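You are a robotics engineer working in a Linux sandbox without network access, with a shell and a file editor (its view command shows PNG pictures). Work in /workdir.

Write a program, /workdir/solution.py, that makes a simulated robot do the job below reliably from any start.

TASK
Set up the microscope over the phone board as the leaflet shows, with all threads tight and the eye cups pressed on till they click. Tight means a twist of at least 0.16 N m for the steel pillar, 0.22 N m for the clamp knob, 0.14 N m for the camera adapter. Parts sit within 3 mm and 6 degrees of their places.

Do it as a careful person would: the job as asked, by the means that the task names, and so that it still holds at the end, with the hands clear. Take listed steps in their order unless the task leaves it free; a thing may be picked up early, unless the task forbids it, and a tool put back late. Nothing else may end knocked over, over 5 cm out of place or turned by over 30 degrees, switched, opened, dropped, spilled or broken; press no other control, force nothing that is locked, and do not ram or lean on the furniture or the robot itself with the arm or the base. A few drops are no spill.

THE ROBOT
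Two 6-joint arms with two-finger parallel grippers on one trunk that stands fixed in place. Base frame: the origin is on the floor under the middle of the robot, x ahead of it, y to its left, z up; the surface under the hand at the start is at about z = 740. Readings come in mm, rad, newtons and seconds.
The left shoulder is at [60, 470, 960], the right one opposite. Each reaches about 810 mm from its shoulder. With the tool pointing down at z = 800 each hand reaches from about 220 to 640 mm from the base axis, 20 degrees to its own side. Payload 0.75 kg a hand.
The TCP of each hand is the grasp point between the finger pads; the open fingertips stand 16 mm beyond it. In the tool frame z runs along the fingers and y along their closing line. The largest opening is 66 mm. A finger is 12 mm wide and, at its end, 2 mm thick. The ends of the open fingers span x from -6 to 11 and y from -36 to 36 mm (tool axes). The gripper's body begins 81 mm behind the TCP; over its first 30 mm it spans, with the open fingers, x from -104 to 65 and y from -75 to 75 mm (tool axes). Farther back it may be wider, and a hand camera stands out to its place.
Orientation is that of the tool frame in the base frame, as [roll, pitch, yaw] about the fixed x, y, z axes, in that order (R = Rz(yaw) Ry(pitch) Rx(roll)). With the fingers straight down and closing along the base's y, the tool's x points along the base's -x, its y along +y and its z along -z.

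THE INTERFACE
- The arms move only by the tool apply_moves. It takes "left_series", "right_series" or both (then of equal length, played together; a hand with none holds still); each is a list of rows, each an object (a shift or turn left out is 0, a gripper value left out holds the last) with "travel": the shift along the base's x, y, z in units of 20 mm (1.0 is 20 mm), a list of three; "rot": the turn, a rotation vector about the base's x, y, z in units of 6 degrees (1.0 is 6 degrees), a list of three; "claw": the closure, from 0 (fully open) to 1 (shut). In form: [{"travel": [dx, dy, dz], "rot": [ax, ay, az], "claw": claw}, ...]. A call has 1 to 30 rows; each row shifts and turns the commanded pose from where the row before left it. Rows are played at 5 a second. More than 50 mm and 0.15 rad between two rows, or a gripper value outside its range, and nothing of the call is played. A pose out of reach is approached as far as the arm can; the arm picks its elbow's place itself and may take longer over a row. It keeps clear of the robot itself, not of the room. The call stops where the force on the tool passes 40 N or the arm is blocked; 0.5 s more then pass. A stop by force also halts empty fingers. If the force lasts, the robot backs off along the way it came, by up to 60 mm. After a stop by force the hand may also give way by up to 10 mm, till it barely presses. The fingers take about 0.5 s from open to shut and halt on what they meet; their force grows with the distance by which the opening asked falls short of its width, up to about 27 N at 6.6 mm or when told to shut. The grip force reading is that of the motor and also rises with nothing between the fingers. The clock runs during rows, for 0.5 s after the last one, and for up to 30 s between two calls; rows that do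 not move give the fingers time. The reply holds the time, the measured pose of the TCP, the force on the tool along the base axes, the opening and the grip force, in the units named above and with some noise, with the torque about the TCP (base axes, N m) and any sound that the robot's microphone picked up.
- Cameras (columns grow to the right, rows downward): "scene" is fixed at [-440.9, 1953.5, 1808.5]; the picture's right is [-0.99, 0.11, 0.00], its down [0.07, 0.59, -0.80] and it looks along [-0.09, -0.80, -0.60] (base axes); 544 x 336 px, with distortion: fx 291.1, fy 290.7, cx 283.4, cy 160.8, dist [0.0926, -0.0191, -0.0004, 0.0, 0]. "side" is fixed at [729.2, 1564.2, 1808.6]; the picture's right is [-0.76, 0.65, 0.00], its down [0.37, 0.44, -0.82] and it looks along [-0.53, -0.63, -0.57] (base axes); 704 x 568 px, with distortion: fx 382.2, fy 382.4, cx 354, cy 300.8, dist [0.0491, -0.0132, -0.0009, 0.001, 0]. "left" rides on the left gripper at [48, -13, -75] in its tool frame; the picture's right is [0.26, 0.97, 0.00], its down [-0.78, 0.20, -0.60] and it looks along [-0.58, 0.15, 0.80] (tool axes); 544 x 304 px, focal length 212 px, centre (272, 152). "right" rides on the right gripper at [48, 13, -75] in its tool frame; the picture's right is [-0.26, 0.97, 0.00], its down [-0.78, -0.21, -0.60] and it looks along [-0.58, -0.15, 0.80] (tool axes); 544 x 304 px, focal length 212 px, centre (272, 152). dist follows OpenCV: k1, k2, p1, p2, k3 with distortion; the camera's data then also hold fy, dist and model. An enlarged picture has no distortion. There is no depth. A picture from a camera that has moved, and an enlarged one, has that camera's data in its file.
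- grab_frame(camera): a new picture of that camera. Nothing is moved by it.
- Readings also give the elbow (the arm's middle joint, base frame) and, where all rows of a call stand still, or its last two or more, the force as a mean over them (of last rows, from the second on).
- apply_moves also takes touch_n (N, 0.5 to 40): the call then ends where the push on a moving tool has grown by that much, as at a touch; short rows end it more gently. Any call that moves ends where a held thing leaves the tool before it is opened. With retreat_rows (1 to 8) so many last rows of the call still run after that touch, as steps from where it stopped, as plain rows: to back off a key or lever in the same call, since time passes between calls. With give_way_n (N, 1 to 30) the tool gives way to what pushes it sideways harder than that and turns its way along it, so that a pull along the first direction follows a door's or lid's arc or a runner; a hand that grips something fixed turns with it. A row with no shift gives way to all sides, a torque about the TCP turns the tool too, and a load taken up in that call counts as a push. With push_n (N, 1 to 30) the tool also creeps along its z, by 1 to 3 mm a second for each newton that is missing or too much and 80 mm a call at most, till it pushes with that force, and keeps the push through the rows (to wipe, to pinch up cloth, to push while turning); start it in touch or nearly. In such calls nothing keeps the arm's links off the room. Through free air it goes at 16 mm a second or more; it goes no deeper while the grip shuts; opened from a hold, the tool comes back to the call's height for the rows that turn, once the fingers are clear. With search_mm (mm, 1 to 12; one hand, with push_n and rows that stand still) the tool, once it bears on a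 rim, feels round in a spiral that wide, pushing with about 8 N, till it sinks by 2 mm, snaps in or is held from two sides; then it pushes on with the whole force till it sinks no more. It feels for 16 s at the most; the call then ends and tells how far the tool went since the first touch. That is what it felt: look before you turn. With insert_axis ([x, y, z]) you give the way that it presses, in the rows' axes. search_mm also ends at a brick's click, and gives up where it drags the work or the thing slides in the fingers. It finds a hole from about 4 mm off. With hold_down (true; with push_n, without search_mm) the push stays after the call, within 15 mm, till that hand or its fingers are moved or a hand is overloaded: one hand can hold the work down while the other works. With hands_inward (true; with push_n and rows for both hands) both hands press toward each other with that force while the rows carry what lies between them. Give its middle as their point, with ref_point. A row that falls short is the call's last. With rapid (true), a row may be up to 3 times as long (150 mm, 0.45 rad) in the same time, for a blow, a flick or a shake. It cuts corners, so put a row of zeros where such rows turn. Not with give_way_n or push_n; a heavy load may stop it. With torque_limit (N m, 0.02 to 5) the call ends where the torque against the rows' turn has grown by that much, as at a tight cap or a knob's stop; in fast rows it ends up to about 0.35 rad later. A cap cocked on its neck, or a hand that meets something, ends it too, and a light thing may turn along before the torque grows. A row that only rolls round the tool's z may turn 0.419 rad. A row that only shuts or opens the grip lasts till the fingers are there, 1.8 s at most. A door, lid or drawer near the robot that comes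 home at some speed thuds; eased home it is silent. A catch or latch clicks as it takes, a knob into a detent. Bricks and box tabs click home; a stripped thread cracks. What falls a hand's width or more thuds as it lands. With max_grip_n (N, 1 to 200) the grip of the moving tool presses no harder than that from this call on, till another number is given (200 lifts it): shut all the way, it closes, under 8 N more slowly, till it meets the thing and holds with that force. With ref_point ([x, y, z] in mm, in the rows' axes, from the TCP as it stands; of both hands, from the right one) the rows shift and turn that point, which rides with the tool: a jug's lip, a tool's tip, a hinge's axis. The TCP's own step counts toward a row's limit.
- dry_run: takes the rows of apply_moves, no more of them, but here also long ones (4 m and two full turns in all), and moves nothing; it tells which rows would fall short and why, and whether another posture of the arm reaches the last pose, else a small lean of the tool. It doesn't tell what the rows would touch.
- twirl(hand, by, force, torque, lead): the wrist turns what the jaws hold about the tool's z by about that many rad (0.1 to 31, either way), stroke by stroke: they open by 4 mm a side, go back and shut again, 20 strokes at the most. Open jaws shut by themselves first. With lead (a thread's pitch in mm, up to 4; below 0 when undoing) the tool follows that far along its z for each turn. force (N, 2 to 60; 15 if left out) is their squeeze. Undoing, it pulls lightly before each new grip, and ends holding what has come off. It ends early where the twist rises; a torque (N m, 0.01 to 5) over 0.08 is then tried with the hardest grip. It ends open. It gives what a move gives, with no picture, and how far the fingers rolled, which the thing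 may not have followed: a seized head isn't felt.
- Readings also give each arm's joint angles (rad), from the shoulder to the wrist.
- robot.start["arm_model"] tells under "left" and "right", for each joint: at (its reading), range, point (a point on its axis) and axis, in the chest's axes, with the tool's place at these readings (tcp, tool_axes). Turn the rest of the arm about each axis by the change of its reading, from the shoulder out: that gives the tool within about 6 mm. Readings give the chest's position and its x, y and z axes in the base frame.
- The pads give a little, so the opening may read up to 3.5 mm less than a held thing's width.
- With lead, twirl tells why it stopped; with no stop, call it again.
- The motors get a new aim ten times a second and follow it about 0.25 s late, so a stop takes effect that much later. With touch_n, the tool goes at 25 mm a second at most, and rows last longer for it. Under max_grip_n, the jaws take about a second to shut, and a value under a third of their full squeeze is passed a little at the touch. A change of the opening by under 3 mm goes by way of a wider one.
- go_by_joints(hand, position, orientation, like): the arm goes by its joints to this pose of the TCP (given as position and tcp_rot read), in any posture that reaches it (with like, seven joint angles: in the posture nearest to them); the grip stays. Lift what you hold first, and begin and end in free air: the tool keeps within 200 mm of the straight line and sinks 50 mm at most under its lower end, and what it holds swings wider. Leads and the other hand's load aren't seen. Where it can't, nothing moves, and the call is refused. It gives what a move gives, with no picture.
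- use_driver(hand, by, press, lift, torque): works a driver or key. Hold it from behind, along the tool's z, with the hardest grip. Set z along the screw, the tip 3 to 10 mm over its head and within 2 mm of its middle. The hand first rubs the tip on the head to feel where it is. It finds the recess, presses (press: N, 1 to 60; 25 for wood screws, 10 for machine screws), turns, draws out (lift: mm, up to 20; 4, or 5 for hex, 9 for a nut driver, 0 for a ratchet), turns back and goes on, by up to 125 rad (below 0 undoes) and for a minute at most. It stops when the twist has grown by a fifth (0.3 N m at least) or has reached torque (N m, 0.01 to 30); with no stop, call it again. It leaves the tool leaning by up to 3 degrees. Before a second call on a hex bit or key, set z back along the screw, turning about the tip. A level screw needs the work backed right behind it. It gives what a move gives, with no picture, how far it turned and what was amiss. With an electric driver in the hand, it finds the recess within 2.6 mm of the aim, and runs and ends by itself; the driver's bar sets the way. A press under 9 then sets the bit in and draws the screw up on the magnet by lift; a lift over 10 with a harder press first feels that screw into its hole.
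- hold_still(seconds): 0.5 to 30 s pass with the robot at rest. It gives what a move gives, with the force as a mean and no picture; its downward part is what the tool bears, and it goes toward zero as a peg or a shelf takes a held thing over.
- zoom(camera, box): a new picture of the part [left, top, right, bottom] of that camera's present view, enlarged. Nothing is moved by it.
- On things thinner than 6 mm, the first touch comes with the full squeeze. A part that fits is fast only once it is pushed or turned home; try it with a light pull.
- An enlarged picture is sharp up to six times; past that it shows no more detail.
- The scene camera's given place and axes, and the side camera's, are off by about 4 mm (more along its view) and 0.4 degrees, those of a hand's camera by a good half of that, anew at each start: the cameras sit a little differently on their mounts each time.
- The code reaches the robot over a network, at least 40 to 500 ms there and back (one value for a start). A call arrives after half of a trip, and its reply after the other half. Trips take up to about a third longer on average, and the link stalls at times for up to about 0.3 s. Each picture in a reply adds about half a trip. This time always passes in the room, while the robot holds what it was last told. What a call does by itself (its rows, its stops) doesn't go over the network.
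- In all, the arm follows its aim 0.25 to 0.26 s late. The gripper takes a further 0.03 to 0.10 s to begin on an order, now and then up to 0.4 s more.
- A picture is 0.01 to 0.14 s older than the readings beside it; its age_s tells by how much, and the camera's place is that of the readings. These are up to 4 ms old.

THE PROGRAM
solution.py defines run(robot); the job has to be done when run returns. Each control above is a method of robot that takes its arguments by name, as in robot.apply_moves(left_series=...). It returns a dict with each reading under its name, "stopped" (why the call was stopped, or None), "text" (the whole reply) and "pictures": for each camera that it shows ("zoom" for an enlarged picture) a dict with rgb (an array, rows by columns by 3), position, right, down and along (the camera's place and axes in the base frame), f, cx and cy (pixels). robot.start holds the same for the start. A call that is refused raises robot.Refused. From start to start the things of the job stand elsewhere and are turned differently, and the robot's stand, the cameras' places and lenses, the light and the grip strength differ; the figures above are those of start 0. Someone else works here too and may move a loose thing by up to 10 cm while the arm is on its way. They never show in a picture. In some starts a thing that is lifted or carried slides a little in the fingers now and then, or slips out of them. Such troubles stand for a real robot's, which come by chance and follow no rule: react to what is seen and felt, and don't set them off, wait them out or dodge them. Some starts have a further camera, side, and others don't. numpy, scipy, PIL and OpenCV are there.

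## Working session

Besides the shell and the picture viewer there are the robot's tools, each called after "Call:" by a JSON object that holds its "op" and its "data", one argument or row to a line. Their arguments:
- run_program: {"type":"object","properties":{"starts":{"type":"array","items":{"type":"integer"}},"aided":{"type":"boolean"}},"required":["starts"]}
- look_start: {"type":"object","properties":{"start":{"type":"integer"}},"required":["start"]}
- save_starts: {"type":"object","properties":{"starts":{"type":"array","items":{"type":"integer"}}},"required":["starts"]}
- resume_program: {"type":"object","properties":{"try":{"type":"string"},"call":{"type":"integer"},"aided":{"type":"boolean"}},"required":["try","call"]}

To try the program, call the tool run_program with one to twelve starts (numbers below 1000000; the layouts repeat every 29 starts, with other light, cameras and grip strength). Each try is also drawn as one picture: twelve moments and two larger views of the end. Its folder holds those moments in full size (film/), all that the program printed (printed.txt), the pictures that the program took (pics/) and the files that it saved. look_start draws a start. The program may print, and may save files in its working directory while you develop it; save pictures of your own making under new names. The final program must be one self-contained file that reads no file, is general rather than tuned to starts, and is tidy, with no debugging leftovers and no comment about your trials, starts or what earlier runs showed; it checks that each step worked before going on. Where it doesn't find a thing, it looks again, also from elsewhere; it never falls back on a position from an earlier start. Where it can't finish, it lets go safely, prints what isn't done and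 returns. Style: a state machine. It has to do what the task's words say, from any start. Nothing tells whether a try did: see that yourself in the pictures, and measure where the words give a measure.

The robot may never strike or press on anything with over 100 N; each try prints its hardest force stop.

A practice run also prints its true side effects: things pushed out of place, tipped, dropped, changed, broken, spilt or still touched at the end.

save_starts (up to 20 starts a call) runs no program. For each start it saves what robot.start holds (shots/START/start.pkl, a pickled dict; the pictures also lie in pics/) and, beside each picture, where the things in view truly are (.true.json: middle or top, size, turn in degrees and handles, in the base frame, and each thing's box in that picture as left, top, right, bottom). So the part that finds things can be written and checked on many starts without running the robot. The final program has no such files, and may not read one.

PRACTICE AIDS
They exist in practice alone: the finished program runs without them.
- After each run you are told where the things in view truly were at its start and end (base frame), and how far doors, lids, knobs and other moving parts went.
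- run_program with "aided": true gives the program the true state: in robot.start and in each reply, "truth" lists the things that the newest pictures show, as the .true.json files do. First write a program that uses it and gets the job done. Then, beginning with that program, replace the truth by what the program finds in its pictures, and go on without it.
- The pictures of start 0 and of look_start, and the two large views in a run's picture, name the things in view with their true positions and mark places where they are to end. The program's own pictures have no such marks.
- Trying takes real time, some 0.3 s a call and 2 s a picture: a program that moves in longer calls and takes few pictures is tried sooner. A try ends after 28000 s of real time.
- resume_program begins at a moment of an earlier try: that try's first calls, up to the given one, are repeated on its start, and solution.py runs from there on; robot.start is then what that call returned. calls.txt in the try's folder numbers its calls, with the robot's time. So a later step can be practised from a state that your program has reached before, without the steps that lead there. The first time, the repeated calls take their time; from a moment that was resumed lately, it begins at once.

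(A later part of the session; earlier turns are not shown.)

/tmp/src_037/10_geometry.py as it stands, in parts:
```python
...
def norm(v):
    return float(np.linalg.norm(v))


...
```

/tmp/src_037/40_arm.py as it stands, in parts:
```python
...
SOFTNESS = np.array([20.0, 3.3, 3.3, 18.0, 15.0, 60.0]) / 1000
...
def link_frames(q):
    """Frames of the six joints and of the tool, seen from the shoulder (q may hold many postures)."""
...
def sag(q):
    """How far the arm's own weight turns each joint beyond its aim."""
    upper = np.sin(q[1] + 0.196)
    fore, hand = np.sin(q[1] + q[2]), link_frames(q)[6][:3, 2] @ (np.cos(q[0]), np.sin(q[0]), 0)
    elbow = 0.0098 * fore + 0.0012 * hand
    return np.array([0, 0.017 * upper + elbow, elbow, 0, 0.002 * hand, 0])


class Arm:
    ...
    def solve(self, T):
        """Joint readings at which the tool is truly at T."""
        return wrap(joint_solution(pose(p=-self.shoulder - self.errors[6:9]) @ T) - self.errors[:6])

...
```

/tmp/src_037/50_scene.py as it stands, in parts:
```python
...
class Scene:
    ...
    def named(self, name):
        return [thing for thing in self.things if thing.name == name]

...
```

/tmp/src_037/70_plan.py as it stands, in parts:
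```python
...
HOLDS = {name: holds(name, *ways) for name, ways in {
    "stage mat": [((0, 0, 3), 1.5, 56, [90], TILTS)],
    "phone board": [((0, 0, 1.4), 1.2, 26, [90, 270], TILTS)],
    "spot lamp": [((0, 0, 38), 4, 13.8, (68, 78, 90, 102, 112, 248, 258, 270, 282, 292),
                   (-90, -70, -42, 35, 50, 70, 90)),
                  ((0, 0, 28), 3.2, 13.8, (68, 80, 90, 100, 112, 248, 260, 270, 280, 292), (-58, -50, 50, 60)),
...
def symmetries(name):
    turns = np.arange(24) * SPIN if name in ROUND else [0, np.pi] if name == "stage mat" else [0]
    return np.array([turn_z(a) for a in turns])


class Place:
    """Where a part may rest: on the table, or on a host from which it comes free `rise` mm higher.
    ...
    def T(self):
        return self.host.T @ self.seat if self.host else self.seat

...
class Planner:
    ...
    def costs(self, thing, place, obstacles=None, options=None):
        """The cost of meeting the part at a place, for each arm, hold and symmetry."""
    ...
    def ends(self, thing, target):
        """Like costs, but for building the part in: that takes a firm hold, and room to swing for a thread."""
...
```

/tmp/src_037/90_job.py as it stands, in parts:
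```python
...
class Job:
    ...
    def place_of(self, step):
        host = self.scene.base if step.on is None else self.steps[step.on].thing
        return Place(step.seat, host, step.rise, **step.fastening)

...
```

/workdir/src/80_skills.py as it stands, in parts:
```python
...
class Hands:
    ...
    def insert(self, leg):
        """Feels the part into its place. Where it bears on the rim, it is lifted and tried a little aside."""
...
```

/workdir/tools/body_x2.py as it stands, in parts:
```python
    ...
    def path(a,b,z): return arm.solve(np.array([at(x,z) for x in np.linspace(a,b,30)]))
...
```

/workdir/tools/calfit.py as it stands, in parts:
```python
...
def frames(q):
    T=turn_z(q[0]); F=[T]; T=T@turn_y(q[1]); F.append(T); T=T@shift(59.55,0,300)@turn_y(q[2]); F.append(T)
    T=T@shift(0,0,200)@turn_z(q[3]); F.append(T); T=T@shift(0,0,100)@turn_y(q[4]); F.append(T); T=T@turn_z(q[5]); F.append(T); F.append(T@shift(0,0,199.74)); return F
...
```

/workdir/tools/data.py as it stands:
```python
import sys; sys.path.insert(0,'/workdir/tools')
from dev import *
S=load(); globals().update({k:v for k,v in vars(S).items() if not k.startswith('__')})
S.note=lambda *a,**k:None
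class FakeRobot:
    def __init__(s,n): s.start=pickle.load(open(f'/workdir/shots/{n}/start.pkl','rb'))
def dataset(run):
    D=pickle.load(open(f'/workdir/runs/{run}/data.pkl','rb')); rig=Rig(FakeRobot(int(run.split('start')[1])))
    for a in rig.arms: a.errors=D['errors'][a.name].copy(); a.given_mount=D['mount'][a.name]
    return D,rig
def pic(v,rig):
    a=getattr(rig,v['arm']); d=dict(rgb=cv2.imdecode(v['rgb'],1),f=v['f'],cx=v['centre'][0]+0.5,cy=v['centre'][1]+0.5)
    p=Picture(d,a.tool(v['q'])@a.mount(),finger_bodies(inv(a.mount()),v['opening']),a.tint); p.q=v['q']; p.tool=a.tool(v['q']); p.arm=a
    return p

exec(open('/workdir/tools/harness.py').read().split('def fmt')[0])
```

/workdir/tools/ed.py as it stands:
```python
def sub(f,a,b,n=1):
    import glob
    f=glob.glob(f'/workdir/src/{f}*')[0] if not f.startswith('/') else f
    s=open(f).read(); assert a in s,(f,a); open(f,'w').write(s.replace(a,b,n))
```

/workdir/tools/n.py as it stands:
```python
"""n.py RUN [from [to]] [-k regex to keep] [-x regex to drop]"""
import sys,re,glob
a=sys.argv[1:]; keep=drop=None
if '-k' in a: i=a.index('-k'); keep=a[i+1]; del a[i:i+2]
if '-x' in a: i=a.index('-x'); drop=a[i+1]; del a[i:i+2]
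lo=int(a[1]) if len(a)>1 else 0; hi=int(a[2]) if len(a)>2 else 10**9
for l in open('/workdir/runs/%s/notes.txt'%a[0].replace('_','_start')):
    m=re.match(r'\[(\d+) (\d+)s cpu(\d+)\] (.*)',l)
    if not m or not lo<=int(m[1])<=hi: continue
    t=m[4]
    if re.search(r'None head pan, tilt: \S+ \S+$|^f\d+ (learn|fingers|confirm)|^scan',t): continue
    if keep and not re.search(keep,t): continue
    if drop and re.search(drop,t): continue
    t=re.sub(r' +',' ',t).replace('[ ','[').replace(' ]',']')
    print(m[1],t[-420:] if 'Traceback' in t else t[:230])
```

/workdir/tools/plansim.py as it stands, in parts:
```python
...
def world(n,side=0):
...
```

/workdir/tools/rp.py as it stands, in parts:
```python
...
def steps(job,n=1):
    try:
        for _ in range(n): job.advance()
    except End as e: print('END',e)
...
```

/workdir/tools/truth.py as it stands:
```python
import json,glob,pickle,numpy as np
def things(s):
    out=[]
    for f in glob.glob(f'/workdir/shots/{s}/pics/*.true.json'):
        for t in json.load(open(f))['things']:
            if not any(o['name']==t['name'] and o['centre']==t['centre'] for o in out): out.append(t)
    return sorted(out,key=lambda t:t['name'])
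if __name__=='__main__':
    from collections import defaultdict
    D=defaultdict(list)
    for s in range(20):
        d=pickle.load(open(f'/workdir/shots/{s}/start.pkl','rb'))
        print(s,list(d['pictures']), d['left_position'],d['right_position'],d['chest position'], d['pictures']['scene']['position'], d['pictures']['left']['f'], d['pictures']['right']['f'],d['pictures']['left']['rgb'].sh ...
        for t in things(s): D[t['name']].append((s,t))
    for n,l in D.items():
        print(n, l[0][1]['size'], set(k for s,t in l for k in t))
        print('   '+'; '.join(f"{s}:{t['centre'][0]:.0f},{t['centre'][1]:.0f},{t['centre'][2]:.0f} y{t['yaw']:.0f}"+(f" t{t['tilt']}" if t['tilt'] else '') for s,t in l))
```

```bash
cd /workdir && cat src/25_parts.py | sed -n 100,158p; ls tools; ls -d /workdir/*/ | head -30
```

```text
    "blue camera": Shape(1.2).lathe([(11.6, 0, 19, METAL, 2.5), (19, 19, 54, BLUE, 2, 2)]).mark(EYE, 14, 54, BLACK),
    "eyepiece": Shape(1.2).lathe([(11.6, 0, 21.5, METAL, 2.7), (15, 21.5, 35.7, BLACK, 1), (15, 35.7, 37.9, WHITE),
                                  (15, 37.9, 44, BLACK, 0, 0.5), (12.9, 44, 50, BLACK, 0, 1)]).mark(EYE, 9, 50, BLUE),
    "eye cup": Shape(1.2).lathe([(16.55, 0, 9, BLACK), (18, 9, 16, BLACK)], bore=13.25),
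    "board rest": Shape(2.0).box((-30, -40, 0), (30, 40, 5.2), WHITE, corner=6, fillet=0.7).box(
        (-7, -20, 5.2), (7, 20, 12), BLACK, weight=0.5),
    "lamp holder": holder_shape(),
    "leaflet": leaflet_shape(),
}.items()}
PLAY = {"stage mat": spread(0.5, 0.2, 0.2, 0.8), "phone board": spread(0.8, 0.3, 0.3, 1.5),
        "spot lamp": spread(0.3, 0.3, 1, 1.5), "focus arm": spread(0.25, 0.3, 0.35, 1.5),
        "brass washer": spread(0.9, 0.3, 0.4, 0.01), "microscope head": spread(0.3, 0.4, 0.4, 2)}
SWIVELS = ("focus arm", "microscope head")
WEIGHTS = {"steel pillar": 7.5, "focus arm": 2.0, "microscope head": 4.0, "blue camera": 0.8}


# --------------------------------------------------------------------------
# The gripper, in the tool frame
# --------------------------------------------------------------------------

OPEN, TIP = 66.0, 16.0
FINGER_SECTIONS = [(TIP, -1.3, 8.6, 0, 1.3), (-16, -12.3, 14.9, 2.8, 15.9), (-42, -21, 21, 5.1, 24),
                   (-48, -21, 29, 6, 23), (-58, -21, 29.5, 7, 23), (-81, -21, 22, 8, 21)]


def finger_shape(side):
    """The +y or -y finger when shut, from its cross-sections (z, x from, x to, y from, y to).
    Only the three edges of its end that a camera sees against the table are kept."""
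    s = Shape(1.0)
    for sections, weight in ((FINGER_SECTIONS[:2], 1), (FINGER_SECTIONS[1:3], 0), (FINGER_SECTIONS[2:], 0)):
        s.hull([(x, side * y, z) for z, *spans in sections for x in spans[:2] for y in spans[2:]], BLACK, weight=weight)
    edges = s.done().edges
    x, y, z = ((edges[:, 6:9] + edges[:, 9:12]) * (1, side, 1)).T
    s.edges = edges[(edges[:, 2] > -15.5) & (((y < -0.5) & ((z > 0.7) | (x < -0.5))) | ((y > 0.5) & (x > 0.5)))]
    return s


FINGERS = {side: finger_shape(side) for side in (1, -1)}


def finger_bodies(tool, opening):
    return [Body(shape, tool @ shift(0, side * opening / 2, 0), margin=1.0) for side, shape in FINGERS.items()]


def finger_balls():
    """Balls (x, y, z, radius) that fill the +y finger when shut."""
    balls, sections = [], np.array(FINGER_SECTIONS[::-1])
    for z in (14.8, 11.5, 7, 1, -6, -14, -24, -36, -50, -68):
        low, high, inner, outer = (np.interp(z, sections[:, 0], column) for column in sections.T[1:])
        radius = (outer - inner) / 2 + 0.2
        count = max(2, int((high - low) / (2 * radius + 2) + 0.8))
        balls += [(x, inner + radius, z, radius) for x in np.linspace(low + 0.8 * radius, high - 0.8 * radius, count)]
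    return np.array(balls)


FINGER_BALLS = finger_balls()
PALM_BALLS = np.array([(x, y, -96, 21) for x in (-10, 12) for y in np.linspace(-60, 60, 7)]
                      + [(0, 0, -125, 33), (0, 0, -160, 37), (-45, 0, -135, 25), (-80, 0, -122, 33)], float)
FOREARM_BALLS = np.array([(0, 0, z, 45) for z in np.linspace(0, 300, 7)])
aim.py
body_a.py
body_collect.py
body_f.py
body_r.py
body_s.py
body_x1.py
body_x2.py
cal.pkl
calfit.py
calls.py
checks.py
close.pkl
data.py
dev.py
ed.py
fake.py
fitbase.py
fm.py
fric.py
harness.py
joints.py
kin.py
lamps.py
legs.py
lib0.py
models.py
mont.py
n.py
new.sh
plansim.py
ps.sh
py
refit.py
res.sh
rp.py
shapefit.py
smoke.py
stitch.py
sv.py
topview.py
tr.py
track.py
truth.py
twists.py
why.py
xlib.py
zm.py
/workdir/pics/
/workdir/runs/
/workdir/shots/
/workdir/src/
/workdir/start0/
/workdir/tools/
```

```bash
cd /workdir && cat tools/rp.py && cat tools/plansim.py | head -60 && cat tools/ps.sh && cat tools/ed.py
```

```text
"""offline replay: from rp import *; job=at('028_start9',392); job.advance() ..."""
import glob,pickle,sys,types,hashlib,re,os
import numpy as np,cv2
from PIL import Image
np.set_printoptions(precision=2,suppress=True,linewidth=170)
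S=types.ModuleType('sol'); sys.modules['sol']=S
for f in sorted(glob.glob('/workdir/src/*.py'))+['/workdir/tools/harness.py','/workdir/tools/xlib.py']:
    exec(compile(open(f).read(),f,'exec'),S.__dict__)
def calls(run):
    out=[]
    with open(f'/workdir/runs/{run}/calls.pkl','rb') as f:
        while True:
            try: out.append(pickle.load(f))
            except EOFError: return out
def first(run): return int(re.match(r'\[(\d+)',open(f'/workdir/runs/{run}/notes.txt').readline()).group(1))
def index(run):
    p=f'/workdir/runs/{run}/md5.pkl'
    if not os.path.exists(p):
        pickle.dump({hashlib.md5(np.ascontiguousarray(np.array(Image.open(f).convert('RGB')))).hexdigest():f for f in glob.glob(f'/workdir/runs/{run}/pics/*.png')},open(p,'wb'))
    return pickle.load(open(p,'rb'))
class End(BaseException): pass
class Fake:
    class Refused(Exception): pass
    def __init__(self,run,at):
        self.C,self.k0,self.ix=calls(run),first(run),index(run); self.k=at-self.k0; self.start=self.reply(0)
    def reply(self,k):
        r=self.C[k][2]
        if isinstance(r,str): raise self.Refused(r)
        r=dict(r); r['pictures']={n:{**p,'rgb':np.array(Image.open(self.ix[p['rgb']]).convert('RGB'))} for n,p in r['pictures'].items() if p['rgb'] in self.ix}
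        return r
    def __getattr__(self,name):
        def call(**kw):
            self.k+=1
            if self.k>=len(self.C) or self.C[self.k][0]!=name: raise End(f'call {self.k+self.k0}: {name}')
            return self.reply(self.k)
        return call
def at(run,call,quiet=False):
    run=run.replace('_','_start') if 'start' not in run else run
    os.makedirs('/tmp/rp',exist_ok=True); os.system('rm -rf /tmp/rp/*'); S.Dev.dir='/tmp/rp/'; S.Dev.shots=0; S.Dev.quiet=quiet; os.chdir('/tmp/rp')
    S.Logged._log=lambda self,n,kw,r: isinstance(r,dict) and (setattr(self,'truth',r.get('truth',self.truth)))
    fake=Fake(run,call); robot=S.Logged(fake)
    if call==0: return S.Job(robot)
    f=sorted(glob.glob(f'/workdir/runs/{run}/state_{call:04d}_*.pkl'),key=os.path.getmtime)[-1]
    return S.restore(open(f,'rb').read())
def notes(x=None):
    for l in open('/tmp/rp/notes.txt'):
        if not (x and re.search(x,l)) and 'head pan' not in l: print(re.sub(r' +',' ',l.rstrip())[:220])
def steps(job,n=1):
    try:
        for _ in range(n): job.advance()
    except End as e: print('END',e)
def mont(files,cols,out='/tmp/m.png'):
    ims=[cv2.imread(f) if isinstance(f,str) else f for f in files]
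    H=max(i.shape[0] for i in ims);W=max(i.shape[1] for i in ims); rows=(len(ims)+cols-1)//cols
    M=np.zeros((rows*H,cols*W,3),np.uint8)
    for k,im in enumerate(ims): M[k//cols*H:k//cols*H+im.shape[0],k%cols*W:k%cols*W+im.shape[1]]=im
    cv2.imwrite(out,M)
def show(cols,*ns): mont(['/tmp/rp/f%03d.jpg'%n for n in ns],cols)
"""plansim.py LAYOUTS: plans all legs on the true layouts, without the robot"""
import sys; sys.path.insert(0,'/workdir/tools')
from data import *
from truth import things
def world(n,side=0):
    job=Job(FakeRobot(n)); sc=job.scene; out=[]
    for t in things(n):
        if t['name'] not in SHAPES: continue
        name=t['name']; c=np.array(t['centre']); yaw=t['yaw']*DEG+(np.pi/2 if name in('stage mat','phone board','focus arm','microscope head') else 0)
        T=turn_z(yaw)@(LYING[side] if name=='spot lamp' else shift(0,0,12*(name=='phone board')))
        T=shift(*(c-apply(T,SHAPES[name].middle))[:2],TABLE)@T; out.append(Thing(name,T))
        if name=='phone board': out.append(Thing('board rest',T@shift(0,0,-12)))
    pts=np.vstack([apply(t.T,t.shape.patches[::5,:3])*(1,1,0)+(0,0,745) for t in out])
    best=[(518,-65),(455,-108),(520,-60),(515,-63),(520,-70),(520,-63),(516,-98),(520,-66),(470,-135),(462,-107),(500,-80),(474,-58),(505,-72),(518,-65),(466,-165),(518,-65),(467,-65),(518,-65),(467,-116),(516,-75)][n]
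    sc.base=Thing('base',shift(*best,TABLE)); sc.things=[sc.base,Thing('leaflet',shift(max(best[0]+208,pts[abs(pts[:,1]-best[1]-65)<220,0].max()+20),best[1]+65,TABLE))]+out
    sc.blocks=[block((-200,best[1]-760,0),(1200,best[1]-557,1600))]
    cells=table_grid(18,(max(best[0]-270,185)+40,best[1]-520),(760,best[1]+480)).reshape(-1,3)
    job.bare=cells[sc.gaps(cells[:,None]+5*UP,0.0,sc.things)[1:].min(0)>36]
    for a in job.rig.arms: a.goal=a.home
    return job
def simulate(job,verbose=False):
    text=[]; last={}
    S.note=lambda *a,**k: last.update(a=a)
    while True:
        try:
            state=job.plan()
            if state=='clear': state=job.clear()
            if state=="plan": continue
            if state=="align": job.alignments=9; continue
        except Trouble as e:
            t=job.step.thing=job.step.thing or [t for t in job.scene.named(job.step.name) if not t.host][0]; P=job.planner; text.append('FAIL(%s %s src %.0f tgt %.0f)'%(t.name,t.middle[:2].astype(int),P.costs(t,Place(t.T)).min(),P.costs(t,job.place_of(job.step)).min())); job.scene.mount(job.step.thing,job.place_of(job.step).host,job.step.seat); job.step.done=True; continue
        except (ValueError,IndexError): job.scene.things.append(Thing([s for s in job.steps if not s.done][0].name,shift(400,-300,TABLE))); continue
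        if state=='finish': return text
        leg=job.leg; a=last['a']; extra=''
        if leg.target.twist:
            leg.arm.held=Grip(leg.thing,leg.hold,inv(leg.hold.T))
            try: leg.goal=leg.target.T@leg.put; s=Screwing(job.hands,leg); extra='/%d'%((s.high-s.low)/DEG)
            except Trouble: extra='/NONE'
            leg.arm.held=None
        text.append(('*' if 'aside for' in str(a) else '')+'%s:%s%d%s%s'%(leg.thing.name.split()[-1][:4],leg.arm.name[0],leg.hold.tilt,extra,'' if max(a[10],a[12])<5.5 else '(%.0f,%.0f)'%(a[10],a[12])))
        if leg.target.host: job.scene.mount(leg.thing,leg.target.host,leg.target.seat)
        else: leg.thing.T=leg.target.T; job.scene.mount(leg.thing,None,None)
        job.step.done=leg.target.seat is job.step.seat
        if len(text)>60: return text+['LOOP']
if __name__=='__main__':
    for n in eval(sys.argv[1]):
        job=world(n); t=time.time(); text=simulate(job); print(n,job.scene.base.T[:2,3].astype(int),len(text),'%.0fs'%(time.time()-t),' '.join(text),flush=True)
cd /workdir; (python3 tools/plansim.py 'range(0,10)' > /tmp/p0.txt 2>&1 &  python3 tools/plansim.py 'range(10,20)' > /tmp/p1.txt 2>&1; wait); cat /tmp/p0.txt /tmp/p1.txt
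def sub(f,a,b,n=1):
    import glob
    f=glob.glob(f'/workdir/src/{f}*')[0] if not f.startswith('/') else f
    s=open(f).read(); assert a in s,(f,a); open(f,'w').write(s.replace(a,b,n))
```

```bash
cd /workdir && cat > /tmp/e1.py <<'EOF'
import sys; sys.path.insert(0,'/workdir/tools')
from ed import sub
sub('40','''    upper = np.sin(q[1] + 0.196)
    fore, hand = np.sin(q[1] + q[2]), link_frames(q)[6][:3, 2] @ (np.cos(q[0]), np.sin(q[0]), 0)
    elbow = 0.0098 * fore + 0.0012 * hand
    return np.array([0, 0.017 * upper + elbow, elbow, 0, 0.002 * hand, 0])
''','''    frames = link_frames(q)
    upper, fore = np.sin(q[..., 1] + 0.196), np.sin(q[..., 1] + q[..., 2])
    hand = (frames[6][..., :3, 2] * frames[0][..., :3, 0]).sum(-1)
    elbow, none = 0.0098 * fore + 0.0012 * hand, 0 * hand
    return np.stack([none, 0.017 * upper + elbow, elbow, none, 0.002 * hand, none], -1)


def strain(q, weight):
    """The share of its strength that the shoulder needs to raise the arm with this load in the hand."""
    reach = np.linalg.norm(link_frames(q)[6][..., :2, 3], axis=-1)
    return (sag(q)[..., 1] + SOFTNESS[1] * weight * reach / 1000) / STRENGTH
''')
sub('40','JOINT_AXES = (2, 1, 1, 2, 1, 2)','STRENGTH, EASY = 0.043, 0.965\nJOINT_AXES = (2, 1, 1, 2, 1, 2)')
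EOF
python3 /tmp/e1.py; cat > /tmp/t1.py <<'EOF'
import sys; sys.path.insert(0,'/workdir/tools')
from plansim import *
for n in range(20):
    job=world(n); P=job.planner; t=job.scene.named('steel pillar')[0]; out=[]
    for place in (Place(t.T), job.place_of(job.steps[4])):
        c=P.costs(t,place) if not place.host else P.ends(t,place)
        tools=place.T@symmetries(t.name)@np.array([h.T for h in HOLDS[t.name]])[:,None]
        s=np.array([S.strain(a.solve(tools),7.5)*43 for a in job.rig.arms])
        k=np.unravel_index((c+np.array([h.cost for h in HOLDS[t.name]])[None,:,None]).argmin(),c.shape)
        out.append('%s best %.1f (c %.1f) min R %.1f L %.1f'%(place.T[:2,3].astype(int),s[k],c[k],np.where(c[0]<12,s[0],99).min(),np.where(c[1]<12,s[1],99).min()))
    print(n,*out,sep=' | ')
EOF
tools/py /tmp/t1.py
```

```text
0 | [677 208] best 41.9 (c 0.1) min R 99.0 L 38.8 | [593 -65] best 41.9 (c 4.2) min R 40.5 L 99.0
1 | [607 152] best 40.2 (c 0.1) min R 99.0 L 36.0 | [ 530 -108] best 39.4 (c 0.8) min R 35.3 L 99.0
2 | [403  68] best 34.9 (c 0.0) min R 36.4 L 29.0 | [595 -60] best 42.2 (c 4.3) min R 40.9 L 99.0
3 | [686   3] best 46.2 (c 1.0) min R 46.3 L 46.1 | [590 -63] best 41.8 (c 3.8) min R 40.5 L 99.0
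4 | [607  78] best 42.1 (c 0.2) min R 45.6 L 38.7 | [595 -70] best 41.8 (c 3.8) min R 40.5 L 99.0
5 | [396 338] best 24.7 (c 0.0) min R 99.0 L 18.3 | [595 -63] best 42.1 (c 4.3) min R 40.7 L 99.0
6 | [591 272] best 36.9 (c 0.0) min R 99.0 L 31.8 | [591 -98] best 41.0 (c 3.4) min R 39.0 L 99.0
7 | [586 328] best 35.7 (c 0.0) min R 99.0 L 30.2 | [595 -66] best 42.0 (c 4.3) min R 40.6 L 99.0
8 | [583  14] best 42.9 (c 0.2) min R 41.5 L 40.2 | [ 545 -135] best 39.3 (c 0.6) min R 34.8 L 99.0
9 | [626 179] best 40.0 (c 0.1) min R 99.0 L 36.4 | [ 537 -107] best 39.7 (c 0.9) min R 35.7 L 99.0
10 | [327  87] best 31.0 (c 0.0) min R 35.1 L 24.9 | [575 -80] best 41.8 (c 2.9) min R 38.9 L 99.0
11 | [533 131] best 37.4 (c 0.0) min R 44.8 L 32.7 | [549 -58] best 41.1 (c 2.5) min R 38.5 L 44.6
12 | [623  79] best 42.4 (c 0.2) min R 46.5 L 39.6 | [580 -72] best 42.1 (c 3.0) min R 39.5 L 99.0
13 | [428 134] best 33.0 (c 0.0) min R 41.3 L 27.0 | [593 -65] best 41.9 (c 4.2) min R 40.5 L 99.0
14 | [521 -12] best 40.7 (c 0.1) min R 37.3 L 38.4 | [ 541 -165] best 38.1 (c 0.2) min R 33.4 L 99.0
15 | [656 185] best 41.3 (c 0.1) min R 99.0 L 38.0 | [593 -65] best 41.9 (c 4.3) min R 40.5 L 99.0
16 | [288 139] best 27.4 (c 0.0) min R 37.4 L 20.2 | [542 -65] best 40.4 (c 2.4) min R 37.8 L 44.7
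17 | [640  90] best 42.9 (c 0.2) min R 99.0 L 40.3 | [593 -65] best 41.9 (c 4.2) min R 40.5 L 99.0
18 | [279 -91] best 29.5 (c 0.0) min R 22.7 L 34.2 | [ 542 -116] best 39.8 (c 1.0) min R 35.5 L 99.0
19 | [571 412] best 33.6 (c 0.0) min R 99.0 L 28.1 | [591 -75] best 41.4 (c 3.8) min R 40.0 L 99.0
```

```bash
cd /workdir && for s in 0 3 5 13 1 6 7; do python3 tools/n.py 037_$s -k ' lay ' | cut -c1-120; done; python3 tools/n.py 037_4 -k ' lay ' | cut -c1-120 | head -5
```

```text
124  lay [0.49 0.62 0.17] 0 [-6.4 -5.1 5.1]
174  lay [1.55 0.41 1.13] 0 [-3.9 -3.5 2.8]
184  lay [-0.49 0.19 -0.03] 0 [-6.3 -4.7 2.4]
164  lay [0.5 -1.29 0.31] 0 [-6.1 -4.5 3.5]
174  lay [0.21 -1.13 0.05] 0 [-4.5 -4.4 3.7]
222  lay [2.51 1.24 0.56] 0 [-2.6 -0.7 3.]
230  lay [0.57 0.91 -0.77] 0 [-4.9 -5. 2.3]
238  lay [0.12 -0.17 -0.78] 0 [-5.6 -5.6 1.7]
125  lay [0.25 -0.11 0.2] 0 [-8.6 -6.3 4.4]
151  lay [0.1 0.55 2.] 1.49 [-6.4 -3.9 4.6]
159  lay [0.19 0.35 1.51] 0 [-2.7 -3.7 4.4]
204  lay [0.36 0.55 -0.61] 0 [-2.8 -3.2 2.5]
157  lay [1.43 0.89 2.41] 0 [-4. -2.5 5.]
165  lay [0.25 -0.24 0.16] 0 [-2.7 -2. 4.8]
215  lay [-0.33 -0.27 -0.5] 0 [0.7 0.8 7.1]
125  lay [-0.93 -1.04 2.42] 0 [-3. -1.9 4.3]
133  lay [-0.15 -0.13 0.31] 0 [-1.8 -0.1 5.4]
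180  lay [-0.62 -0.63 -0.64] 0 [-3.3 -1.9 4.1]
169  lay [0.76 1.75 2.25] 0 [-3.6 -5.4 5.4]
177  lay [0.14 -0.55 0.33] 0 [-6.1 -6.2 2.5]
201  lay [1.5 0.22 1.35] 0.76 [-5.6 6.4 1.8]
209  lay [0.54 -0.69 1.52] 0.76 [-8.1 7.5 4.5]
149  lay [0.29 0.23 1.1] 0 [-3.1 -2.8 3.4]
170  lay [1.35 -0.1 2.34] 1.13 [-1.9 -2.7 4.6]
180  lay [-0.16 1.69 1.94] 1.13 [-2.9 -1. 4.4]
188  lay [0.38 0.8 2.4] 1.13 [-7.2 -4.6 12.2]
196  lay [-0.14 1.99 2.58] 1.13 [-5.2 -2.7 5.1]
```

```bash
cd /workdir && for s in 0 3 5 13 1 4 6 7; do echo == $s; python3 tools/n.py 037_$s -k 'crept' | cut -c1-100; done
```

```text
== 0
108 crept 1.41 [-0.83 0.36 -0.68] 1.35 [-3.3 -5.1 3.]
135 crept 0.33 [-1.5 1.58 -1.61] 3.22 [-1.9 1.5 1.9]
137 crept 0.33 [1.4 -0.49 -0.18] 1.70 [-1.1 -0.6 2.6]
158 crept 0.33 [1.34 -1.16 0.97] 2.10 [-1.1 -5. 4.4]
160 crept 0.33 [1.43 0.03 0.91] 1.84 [-0.9 -1.7 3.6]
193 crept -1.45 [1.21 -0.37 -0.11] 1.64 [-2.3 -5. 5.9]
195 crept -1.45 [-0.64 -1.12 0.09] 1.50 [-4. -7.2 10.3]
221 crept 0.84 [0.27 0.41 4.76] 4.90 [-11. -1.7 5.9]
223 crept 0.84 [1.44 0.83 4.68] 5.17 [-11.8 -2. 6.9]
226 crept 0.84 [0.39 0.39 4.77] 5.05 [-10.5 -2.4 7.]
228 crept 0.84 [2.29 0.36 4.97] 5.62 [-11.3 -2.1 8.1]
270 crept 3.94 [2. 1.38 0.08] 2.47 [-2.4 3.2 2.9]
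272 crept 3.94 [-0.2 0.77 -0.12] 0.98 [-1.6 4.9 4.4]
595 crept 3.82 [-0.74 0.09 -0.52] 1.10 [-1.7 -2.5 2.8]
682 crept 0.20 [1.28 -1.38 0.41] 2.13 [-2.7 -6.4 3.4]
684 crept 0.20 [0.34 0.11 0.53] 0.75 [-3.5 -7.7 4.2]
== 3
130 crept 1.78 [-0.23 -0.96 0.91] 1.58 [-0.2 0. 0.8]
150 crept 1.54 [-1.54 -0.38 -0.16] 1.89 [-2.3 -6.7 1.3]
152 crept 1.54 [0.56 -0.28 0.44] 0.95 [-2.6 -6.6 1.8]
185 crept 0.36 [0.56 0.65 0.68] 1.32 [0.2 0.1 1.5]
205 crept 0.22 [1.37 -0.83 1.84] 2.56 [-3.9 -8.2 5.4]
208 crept 0.22 [-0.13 -0.33 1.94] 2.06 [-3.4 -9.2 5.6]
210 crept 0.22 [0.97 -0.83 1.64] 2.18 [-3.9 -9.9 5.1]
249 crept -1.54 [-0.25 -2.42 2.35] 3.73 [-7. -6.9 18.]
252 crept -1.54 [-0.15 -1.82 1.95] 2.87 [-7.5 -8.6 17.9]
254 crept -1.54 [0.75 -2.42 1.85] 3.42 [-11.7 -12.1 26.1]
256 crept -1.54 [0.95 -1.73 1.94] 3.03 [-10.2 -12.3 28.9]
276 crept 3.42 [-0.15 1. -0.17] 1.26 [-1.9 0.7 7.7]
296 crept 1.93 [-1.12 1.24 1.4] 2.24 [-1.9 -2.4 3.2]
298 crept 1.93 [-1.62 1.14 1.61] 2.80 [-3.3 -1.1 4.1]
300 crept 1.93 [-0.42 0.84 1.3] 1.80 [-1.9 -0.5 5.3]
352 crept 2.13 [-1.54 0.93 -0.15] 1.99 [-0.4 -2.1 1.7]
355 crept 2.13 [-0.95 0.82 -0.26] 1.68 [-0.9 -2.4 1.6]
634 crept 3.66 [2.27 -0.84 -1.42] 2.95 [-0.7 -2.9 1.8]
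636 crept 3.66 [0.07 -0.23 -0.42] 0.72 [-4.2 -7. 1.4]
726 crept 0.30 [-0.09 0.3 0.86] 1.10 [-8.7 -3.2 3.]
== 5
109 crept 1.64 [-0.53 0.74 0.07] 1.10 [-2.1 -2.6 1.]
135 crept -0.51 [0.16 -1.18 -0.9] 1.71 [-4.8 -6.4 2.1]
137 crept -0.51 [0.51 -0.13 -0.13] 0.83 [-3.5 -6.6 2.6]
160 crept 3.46 [-0.07 -0.33 0.45] 0.71 [-0.5 -0.7 1.5]
179 crept 1.76 [0.78 -0.2 0.93] 1.39 [-1.5 -3.4 7.]
231 crept 3.26 [-0.41 0.17 0.6] 0.98 [-1.4 -0.4 4.7]
481 crept 3.64 [0.18 -0.79 -1.12] 1.71 [-2.3 -3.3 1.]
483 crept 3.64 [-0.63 -0.39 -1.71] 2.05 [-2.7 -3.6 1.6]
486 crept 3.64 [-0.43 -0.99 -0.11] 1.21 [-2.6 -3.8 2.2]
583 crept 1.04 [1.1 0.14 0.49] 1.40 [-1. 0.7 0.3]
603 crept 0.33 [1.59 0.51 0.48] 1.93 [-0.2 -1.6 5.3]
605 crept 0.33 [1.28 -1.66 0.4] 2.18 [-1.2 -3.7 6.9]
608 crept 0.33 [0.67 -0.26 0.6] 1.04 [0.8 -1.6 4.2]
== 13
147 crept 0.99 [0.42 -0.65 0.06] 0.98 [-3. -8.2 2.6]
170 crept 0.39 [0.23 0.29 -0.16] 0.42 [-0.5 0.6 1.8]
190 crept 0.18 [-1.33 0.3 0.84] 1.73 [-3.9 -8. 3.8]
192 crept 0.18 [0.27 -0.9 0.52] 1.31 [-3.8 -7.2 3.5]
214 crept 1.78 [0.77 -1.09 1.48] 2.19 [1.7 -0.9 3.4]
216 crept 1.78 [1.56 -1.18 1.47] 2.59 [2.2 -0.7 4.]
219 crept 1.78 [1. -0.1 1.61] 2.18 [6.1 -0.9 1.4]
275 crept 1.85 [-1.5 -1.62 2.19] 3.36 [-13.7 -6.1 20.6]
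277 crept 1.85 [0. -1.41 2.33] 2.80 [-17.3 -5.4 26.3]
279 crept 1.85 [-0.02 -1.94 1.9] 2.99 [-20.6 -6.6 29.6]
282 crept 1.85 [-0.86 -1.13 2.2] 2.82 [-18.4 -7.1 27.5]
517 crept 3.71 [-1.21 -0.89 -0.08] 1.68 [-2.6 -2. 2.]
519 crept 3.71 [-0.28 -0.42 -1.2] 1.57 [-1.4 -1.5 2.1]
639 crept 1.04 [-1.91 0.7 -0.49] 2.49 [-2.6 -0.2 4.8]
641 crept 1.04 [1.39 0.31 -0.05] 1.64 [-0.7 0.3 1.5]
662 crept 0.09 [-2.37 0.96 0.35] 2.71 [-2.6 -6.7 3.1]
664 crept 0.09 [-1.75 1.78 0.51] 2.86 [-2.7 -6.8 2.6]
667 crept 0.09 [-0.75 1.27 0.6] 1.76 [-3. -6.7 2.3]
== 1
104 crept 3.72 [-0.53 -0.74 -0.49] 1.44 [-4.6 -5.6 2.1]
125 crept 1.71 [0.56 -0.06 1.17] 1.47 [0. -0.4 1.3]
145 crept 1.43 [-1.21 -0.37 0.42] 1.51 [-4.2 -5.8 0.7]
177 crept 0.42 [1.3 -1.2 0.62] 2.11 [0.3 0.4 1.5]
179 crept 0.42 [-0.58 0.51 -0.42] 0.96 [-1.7 0.8 0.6]
201 crept 0.45 [0.96 0.16 0.25] 1.32 [0.9 1.4 0.9]
224 crept 3.60 [-0.23 -0.15 0.5] 0.91 [-5.8 -3.5 2.7]
289 crept 2.42 [-0.16 -1.76 2.12] 2.92 [-3.8 0.4 5.5]
291 crept 2.42 [-1.87 -1.86 2.03] 3.51 [-8. -0.3 8.6]
293 crept 2.42 [2. -3.45 2.31] 5.09 [-3.8 -1.3 7.5]
297 crept 2.42 [-0.45 -1.46 2.23] 2.89 [-5.2 -1. 6.7]
554 crept 3.64 [-0.38 0.15 -1.04] 1.32 [-1.3 0.4 1.1]
641 crept 0.52 [1.51 -1.68 -0.05] 2.33 [-2.4 -5.8 2.3]
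643 crept 0.52 [0.91 -1.08 0.15] 1.54 [-2.7 -5.6 2.9]
== 4
115 crept 1.74 [0.48 -0.68 -0.03] 1.07 [-0.2 -0.2 1.7]
137 crept 1.52 [0.74 -0.5 -0.04] 1.11 [-1.3 -2.3 1.6]
158 crept -0.25 [0.46 0.09 0.25] 0.67 [-3.9 -7.6 0.7]
288 crept 0.21 [-1.57 0.64 0.6] 1.98 [-2.5 -1.1 5.9]
290 crept 0.21 [-0.98 -0.08 0.68] 1.33 [-1.9 -1.2 6.1]
322 crept 1.97 [-0.26 -0.27 0.76] 1.05 [-5.6 -2.5 2.8]
376 crept 1.38 [-0.35 0.06 2.23] 2.32 [-8.4 -1.3 2.4]
378 crept 1.38 [0.98 1.56 2.34] 3.15 [-9. -1.5 3.2]
381 crept 1.38 [-0.19 -0.27 2.26] 2.48 [-8.7 -2. 3.4]
400 crept 1.90 [1.19 -1.27 1.13] 2.41 [-2.1 -5.1 5.6]
402 crept 1.90 [0.03 -0.25 1.02] 1.17 [-1.2 -3.9 5.]
912 crept 3.63 [0.75 -1.01 -0.64] 1.55 [-4.4 -6.9 1.1]
999 crept 1.04 [-0.48 -0.08 0.01] 0.64 [-0.4 1.7 1.5]
1019 crept 0.32 [1.11 -0.98 1.45] 2.19 [-0.9 -2.9 3.9]
1022 crept 0.32 [2.64 -0.71 1.25] 3.16 [0. -4. 7.5]
1024 crept 0.32 [2.07 -1.27 1.49] 2.98 [0. -4.4 7.1]
1026 crept 0.32 [2.77 -0.61 1.47] 3.41 [1.4 -2.8 6.7]
== 6
110 crept 1.98 [0.08 1.95 1.07] 2.44 [0. 0.1 1.5]
112 crept 1.98 [-0.42 -0.36 -0.36] 0.75 [-0.9 -1.4 1.3]
144 crept 0.32 [-0.53 0.65 -0.7] 1.29 [-1.1 0.9 1.4]
164 crept 0.34 [0.43 1.21 1.12] 1.96 [0.2 0.7 2.1]
166 crept 0.34 [0.22 0.78 0.83] 1.28 [-0.5 0.5 2.2]
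189 crept 2.76 [0.52 1.69 4.71] 5.20 [-9.8 0.2 8.7]
191 crept 2.76 [0.14 0.58 4.6] 4.81 [-15.6 1.6 8.9]
193 crept 2.76 [1.25 0.53 4.92] 5.32 [-9.1 0.9 9.]
196 crept 2.76 [-0.3 0.6 4.53] 4.84 [-15.1 1.4 11.3]
214 crept 3.64 [-0.16 -1.48 1.23] 2.05 [-1.2 0.2 2.9]
216 crept 3.64 [0.06 -1.31 1.04] 1.83 [-3.9 1. 3.8]
235 crept 3.32 [0.29 1.75 0.33] 1.89 [-1.7 1.1 3.5]
237 crept 3.32 [0.69 0.57 0.13] 1.04 [-1.4 1.1 3.5]
264 crept 3.74 [1.93 -0.35 1.05] 2.39 [0.2 0.8 0.5]
266 crept 3.74 [1.82 -0.16 0.14] 1.94 [5.4 4.7 3.1]
409 crept 3.87 [1.75 -0.59 1.31] 2.55 [-1. -0.5 1.4]
412 crept 3.87 [-1.08 -0.31 -0.53] 1.38 [-1.5 0.1 0.6]
432 crept 1.32 [0.17 -2.91 1.97] 3.68 [-2.5 -1.2 7.1]
434 crept 1.32 [-0.45 -2.19 1.88] 3.04 [-3.5 -0.8 7.9]
436 crept 1.32 [-0.92 -1.25 1.99] 2.65 [-6.4 -1. 10.]
439 crept 1.32 [1.59 -1.47 2.13] 3.39 [-3. -0.7 7.6]
653 crept 3.83 [1. -0.68 -0.79] 1.62 [-4.3 -5.6 1.1]
655 crept 3.83 [0.47 -1.07 -1.09] 1.76 [-3.9 -5.5 1.8]
739 crept 0.41 [-1.88 -0.38 0.53] 2.10 [-6.3 -4.8 5.5]
741 crept 0.41 [-1.61 -0.12 0.51] 1.95 [-6.7 -4.1 7.2]
== 7
112 crept 3.75 [0.75 -0.37 -0.05] 0.89 [-3.8 -3.8 2.6]
133 crept 1.66 [0.08 -0.68 -0.65] 1.03 [-0.4 0.5 1.2]
153 crept 1.36 [-0.57 -0.35 0.01] 0.79 [-2.5 -6.1 1.5]
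189 crept -0.57 [-0.32 0.2 -0.35] 0.80 [-1.5 0.4 1.5]
305 crept 2.95 [1.27 -0.11 0.27] 1.47 [-1.2 -0.1 1.7]
550 crept 3.71 [0.02 -0.02 -0.88] 0.94 [-1.8 -3.6 1.7]
631 crept 0.12 [0.32 0.01 0.79] 1.04 [-3.4 -7.4 3.]
```

```bash
cd /workdir && for a in "0 205 232" "3 196 212" "3 236 262" "13 205 222" "13 262 286" "1 278 300" "4 365 384" "6 176 200" "6 420 442"; do set -- $a; echo == $1; python3 tools/n.py 037_$1 $2 $3 -k 'plan |table|close|hand ' | cut -c1-150; done
```

```text
== 0
215 STATE plan spot lamp
215 TROUBLE plan no way was found to bring the spot lamp to its place
215 STATE plan spot lamp
215 TROUBLE plan no way was found to bring the spot lamp to its place
215 STATE plan spot lamp
215 TROUBLE plan no way was found to bring the spot lamp to its place
215 STATE plan spot lamp
215 plan spot lamp right tilt -90 hold 184 total 61.55 pick 30.67 put 4.18 stop 154 [297.56 -44.57 745.2]
218 f077 table spot lamp 0.83 [-11.06 7.76 -2.44 3.15 7.53 1.71]
== 3
197 f066 table phone board 0.95 [-0.27 -0.1 -0.76 0.17 -0.05 -0.11]
197 STATE plan phone board
197 plan phone board right tilt 12 hold 4 total 7.50 pick 3.16 put 4.11 stop 0 [502.34 -65.36 766.]
202 f067 table phone board 0.93 [0.91 1.43 1.38 0.39 0.1 0.41]
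212 close 24.70 26 32.50
== 3
238 f079 hand phone board 1 0 0.93 [0.07 0.23 -0.33 0.09 -0.02 0.08] open 24.70
241 STATE plan phone board
241 plan spot lamp right tilt 60 hold 63 total 18.08 pick 4.05 put 4.94 stop 59 [501.76 0.85 758.7]
245 f082 table spot lamp 0.75 [-1.18 -2.26 -0.85 -1.13 -0.1 -0.07]
258 close 12.50 13.80 32.90
== 13
207 STATE plan phone board
207 plan spot lamp right tilt 70 hold 26 total 15.57 pick 3.01 put 3.33 stop 82 [506.11 -129.18 758.7]
211 f063 table spot lamp 0.81 [0.09 1.65 -2.54 0.85 -0.31 0.95]
221 close 12.90 13.80 26.40
== 13
267 STATE plan spot lamp
267 plan spot lamp right tilt 60 hold 67 total 7.20 pick 5.02 put 1.45 stop 0 [505.99 -128.84 758.7]
271 f073 table spot lamp 0.71 [-0.71 0.21 0.36 -1.4 0.36 -1.39]
284 close 12.80 13.80 27.20
286 f074 hand spot lamp 1 0 0.78 [-0.2 0.68 -0.14 -0.43 0.15 0.13] open 12.80
== 1
282 STATE plan spot lamp
282 plan spot lamp right tilt 60 hold 71 total 5.58 pick 3.12 put 1.73 stop 0 [456.81 -184.24 758.7]
286 f084 table spot lamp 0.90 [-1.29 -1.75 -0.71 -1.95 0.06 1.4]
299 close 12.80 13.80 23.10
== 4
368 STATE plan spot lamp
368 plan spot lamp right tilt -90 hold 0 total 24.43 pick 4.36 put 8.37 stop 12 [276.63 -30.65 745.2]
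372 f135 table spot lamp 0.85 [2.66 2.72 0.38 1.44 -0.1 -0.93]
383 close 12.90 13.80 20.90
== 6
180 f059 hand phone board 1 0 0.88 [-0.09 -0.17 -0.24 -0.09 0.15 -0.12] open 24.60
183 STATE plan phone board
183 plan spot lamp right tilt 90 hold 35 total 27.19 pick 2.88 put 2.88 stop 23 [540.8 -604.92 745.2]
186 f062 table spot lamp 0.84 [0.55 -8.88 0.72 -4.98 -0.76 1.68]
198 close 12.80 13.80 29.00
200 f063 hand spot lamp 1 0 0.78 [-1.15 3.26 1.17 2.48 0.45 -0.51] open 12.80
== 6
424 f126 table spot lamp 0.83 [0.4 -2.62 0.32 -2.76 -0.45 2.54]
424 STATE plan spot lamp
424 plan spot lamp right tilt 60 hold 67 total 5.39 pick 3.00 put 1.66 stop 0 [500.91 -191.6 758.7]
428 f127 table spot lamp 0.78 [-1.85 -1.54 -0.55 -0.5 0.89 -1.19]
441 close 12.90 13.80 29.20
```

```bash
cd /workdir && grep -n -i "lamp" src/25_parts.py src/60_survey.py src/30_vision.py | cut -c1-220; sed -n '/def lamp_shape/,/^def /p' src/25_parts.py; grep -n "def looseness" -A14 src/*.py | cut -c1-170; python3 tools/fm.py 037_start13 2 73 74 63 64
```

```text
src/25_parts.py:11:LAMP_HEAD = shift(0, 0, 69.3) @ turn_y(125 * DEG)
src/25_parts.py:50:def lamp_shape():
src/25_parts.py:52:    s.lathe([(6.9, 19.3, 67, BLACK)], foot=1).lathe([(10, -8.7, 17.4, BLACK, 4.5, 0.5)], LAMP_HEAD, foot=1)
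src/25_parts.py:53:    return s.mark(LAMP_HEAD, 8.5, 17.4, WHITE)
src/25_parts.py:91:    "spot lamp": lamp_shape(),
src/25_parts.py:97:    "clamp knob": Shape(1.2).lathe([(9.8, 0, 10.2, BLACK), (19.8, 10.2, 22, BLACK, 1.3, 1.3)]),
src/25_parts.py:106:    "lamp holder": holder_shape(),
src/25_parts.py:110:        "spot lamp": spread(0.3, 0.3, 1, 1.5), "focus arm": spread(0.25, 0.3, 0.35, 1.5),
src/60_survey.py:32:    "stage mat": ([EYE], HALF), "board rest": ([EYE], HALF), "lamp holder": ([EYE], HALF),
src/60_survey.py:33:    "phone board": ([shift(0, 0, 12)], FULL), "spot lamp": (LYING, FULL),
src/60_survey.py:36:LOPSIDED = ("phone board", "spot lamp", "focus arm", "microscope head")
def lamp_shape():
    s = Shape(1.0).box((-5, -5, 0), (5, 5, 19.3), METAL, fillet=0.2, foot=1)
    s.lathe([(6.9, 19.3, 67, BLACK)], foot=1).lathe([(10, -8.7, 17.4, BLACK, 4.5, 0.5)], LAMP_HEAD, foot=1)
    return s.mark(LAMP_HEAD, 8.5, 17.4, WHITE)


def arm_shape():
src/60_survey.py:49:def looseness(thing, across, spin):
src/60_survey.py-50-    """An unknown for a thing that rests on the table, turning about its middle."""
src/60_survey.py-51-    lean = 5.0 if lying(thing.T) and thing.name != "leaflet" else 0.6
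src/60_survey.py-52-    spin = 0.01 if thing.name in ROUND and not lying(thing.T) else spin
src/60_survey.py-53-    return Unknown(pose(p=thing.middle), spread(across, 0.7 + lean / 2, lean, spin), [thing])
src/60_survey.py-54-
src/60_survey.py-55-
src/60_survey.py-56-class Search:
src/60_survey.py-57-    """Explains the colours in some pictures by things that stand on the table."""
src/60_survey.py-58-
src/60_survey.py-59-    STEP = 6
src/60_survey.py-60-
src/60_survey.py-61-    def __init__(self, pictures, known, low=None, fallen=False):
src/60_survey.py-62-        self.pictures, self.known, self.refuted, self.fallen = pictures, [], [], fallen
src/60_survey.py-63-        self.cells = table_grid(self.STEP)
```

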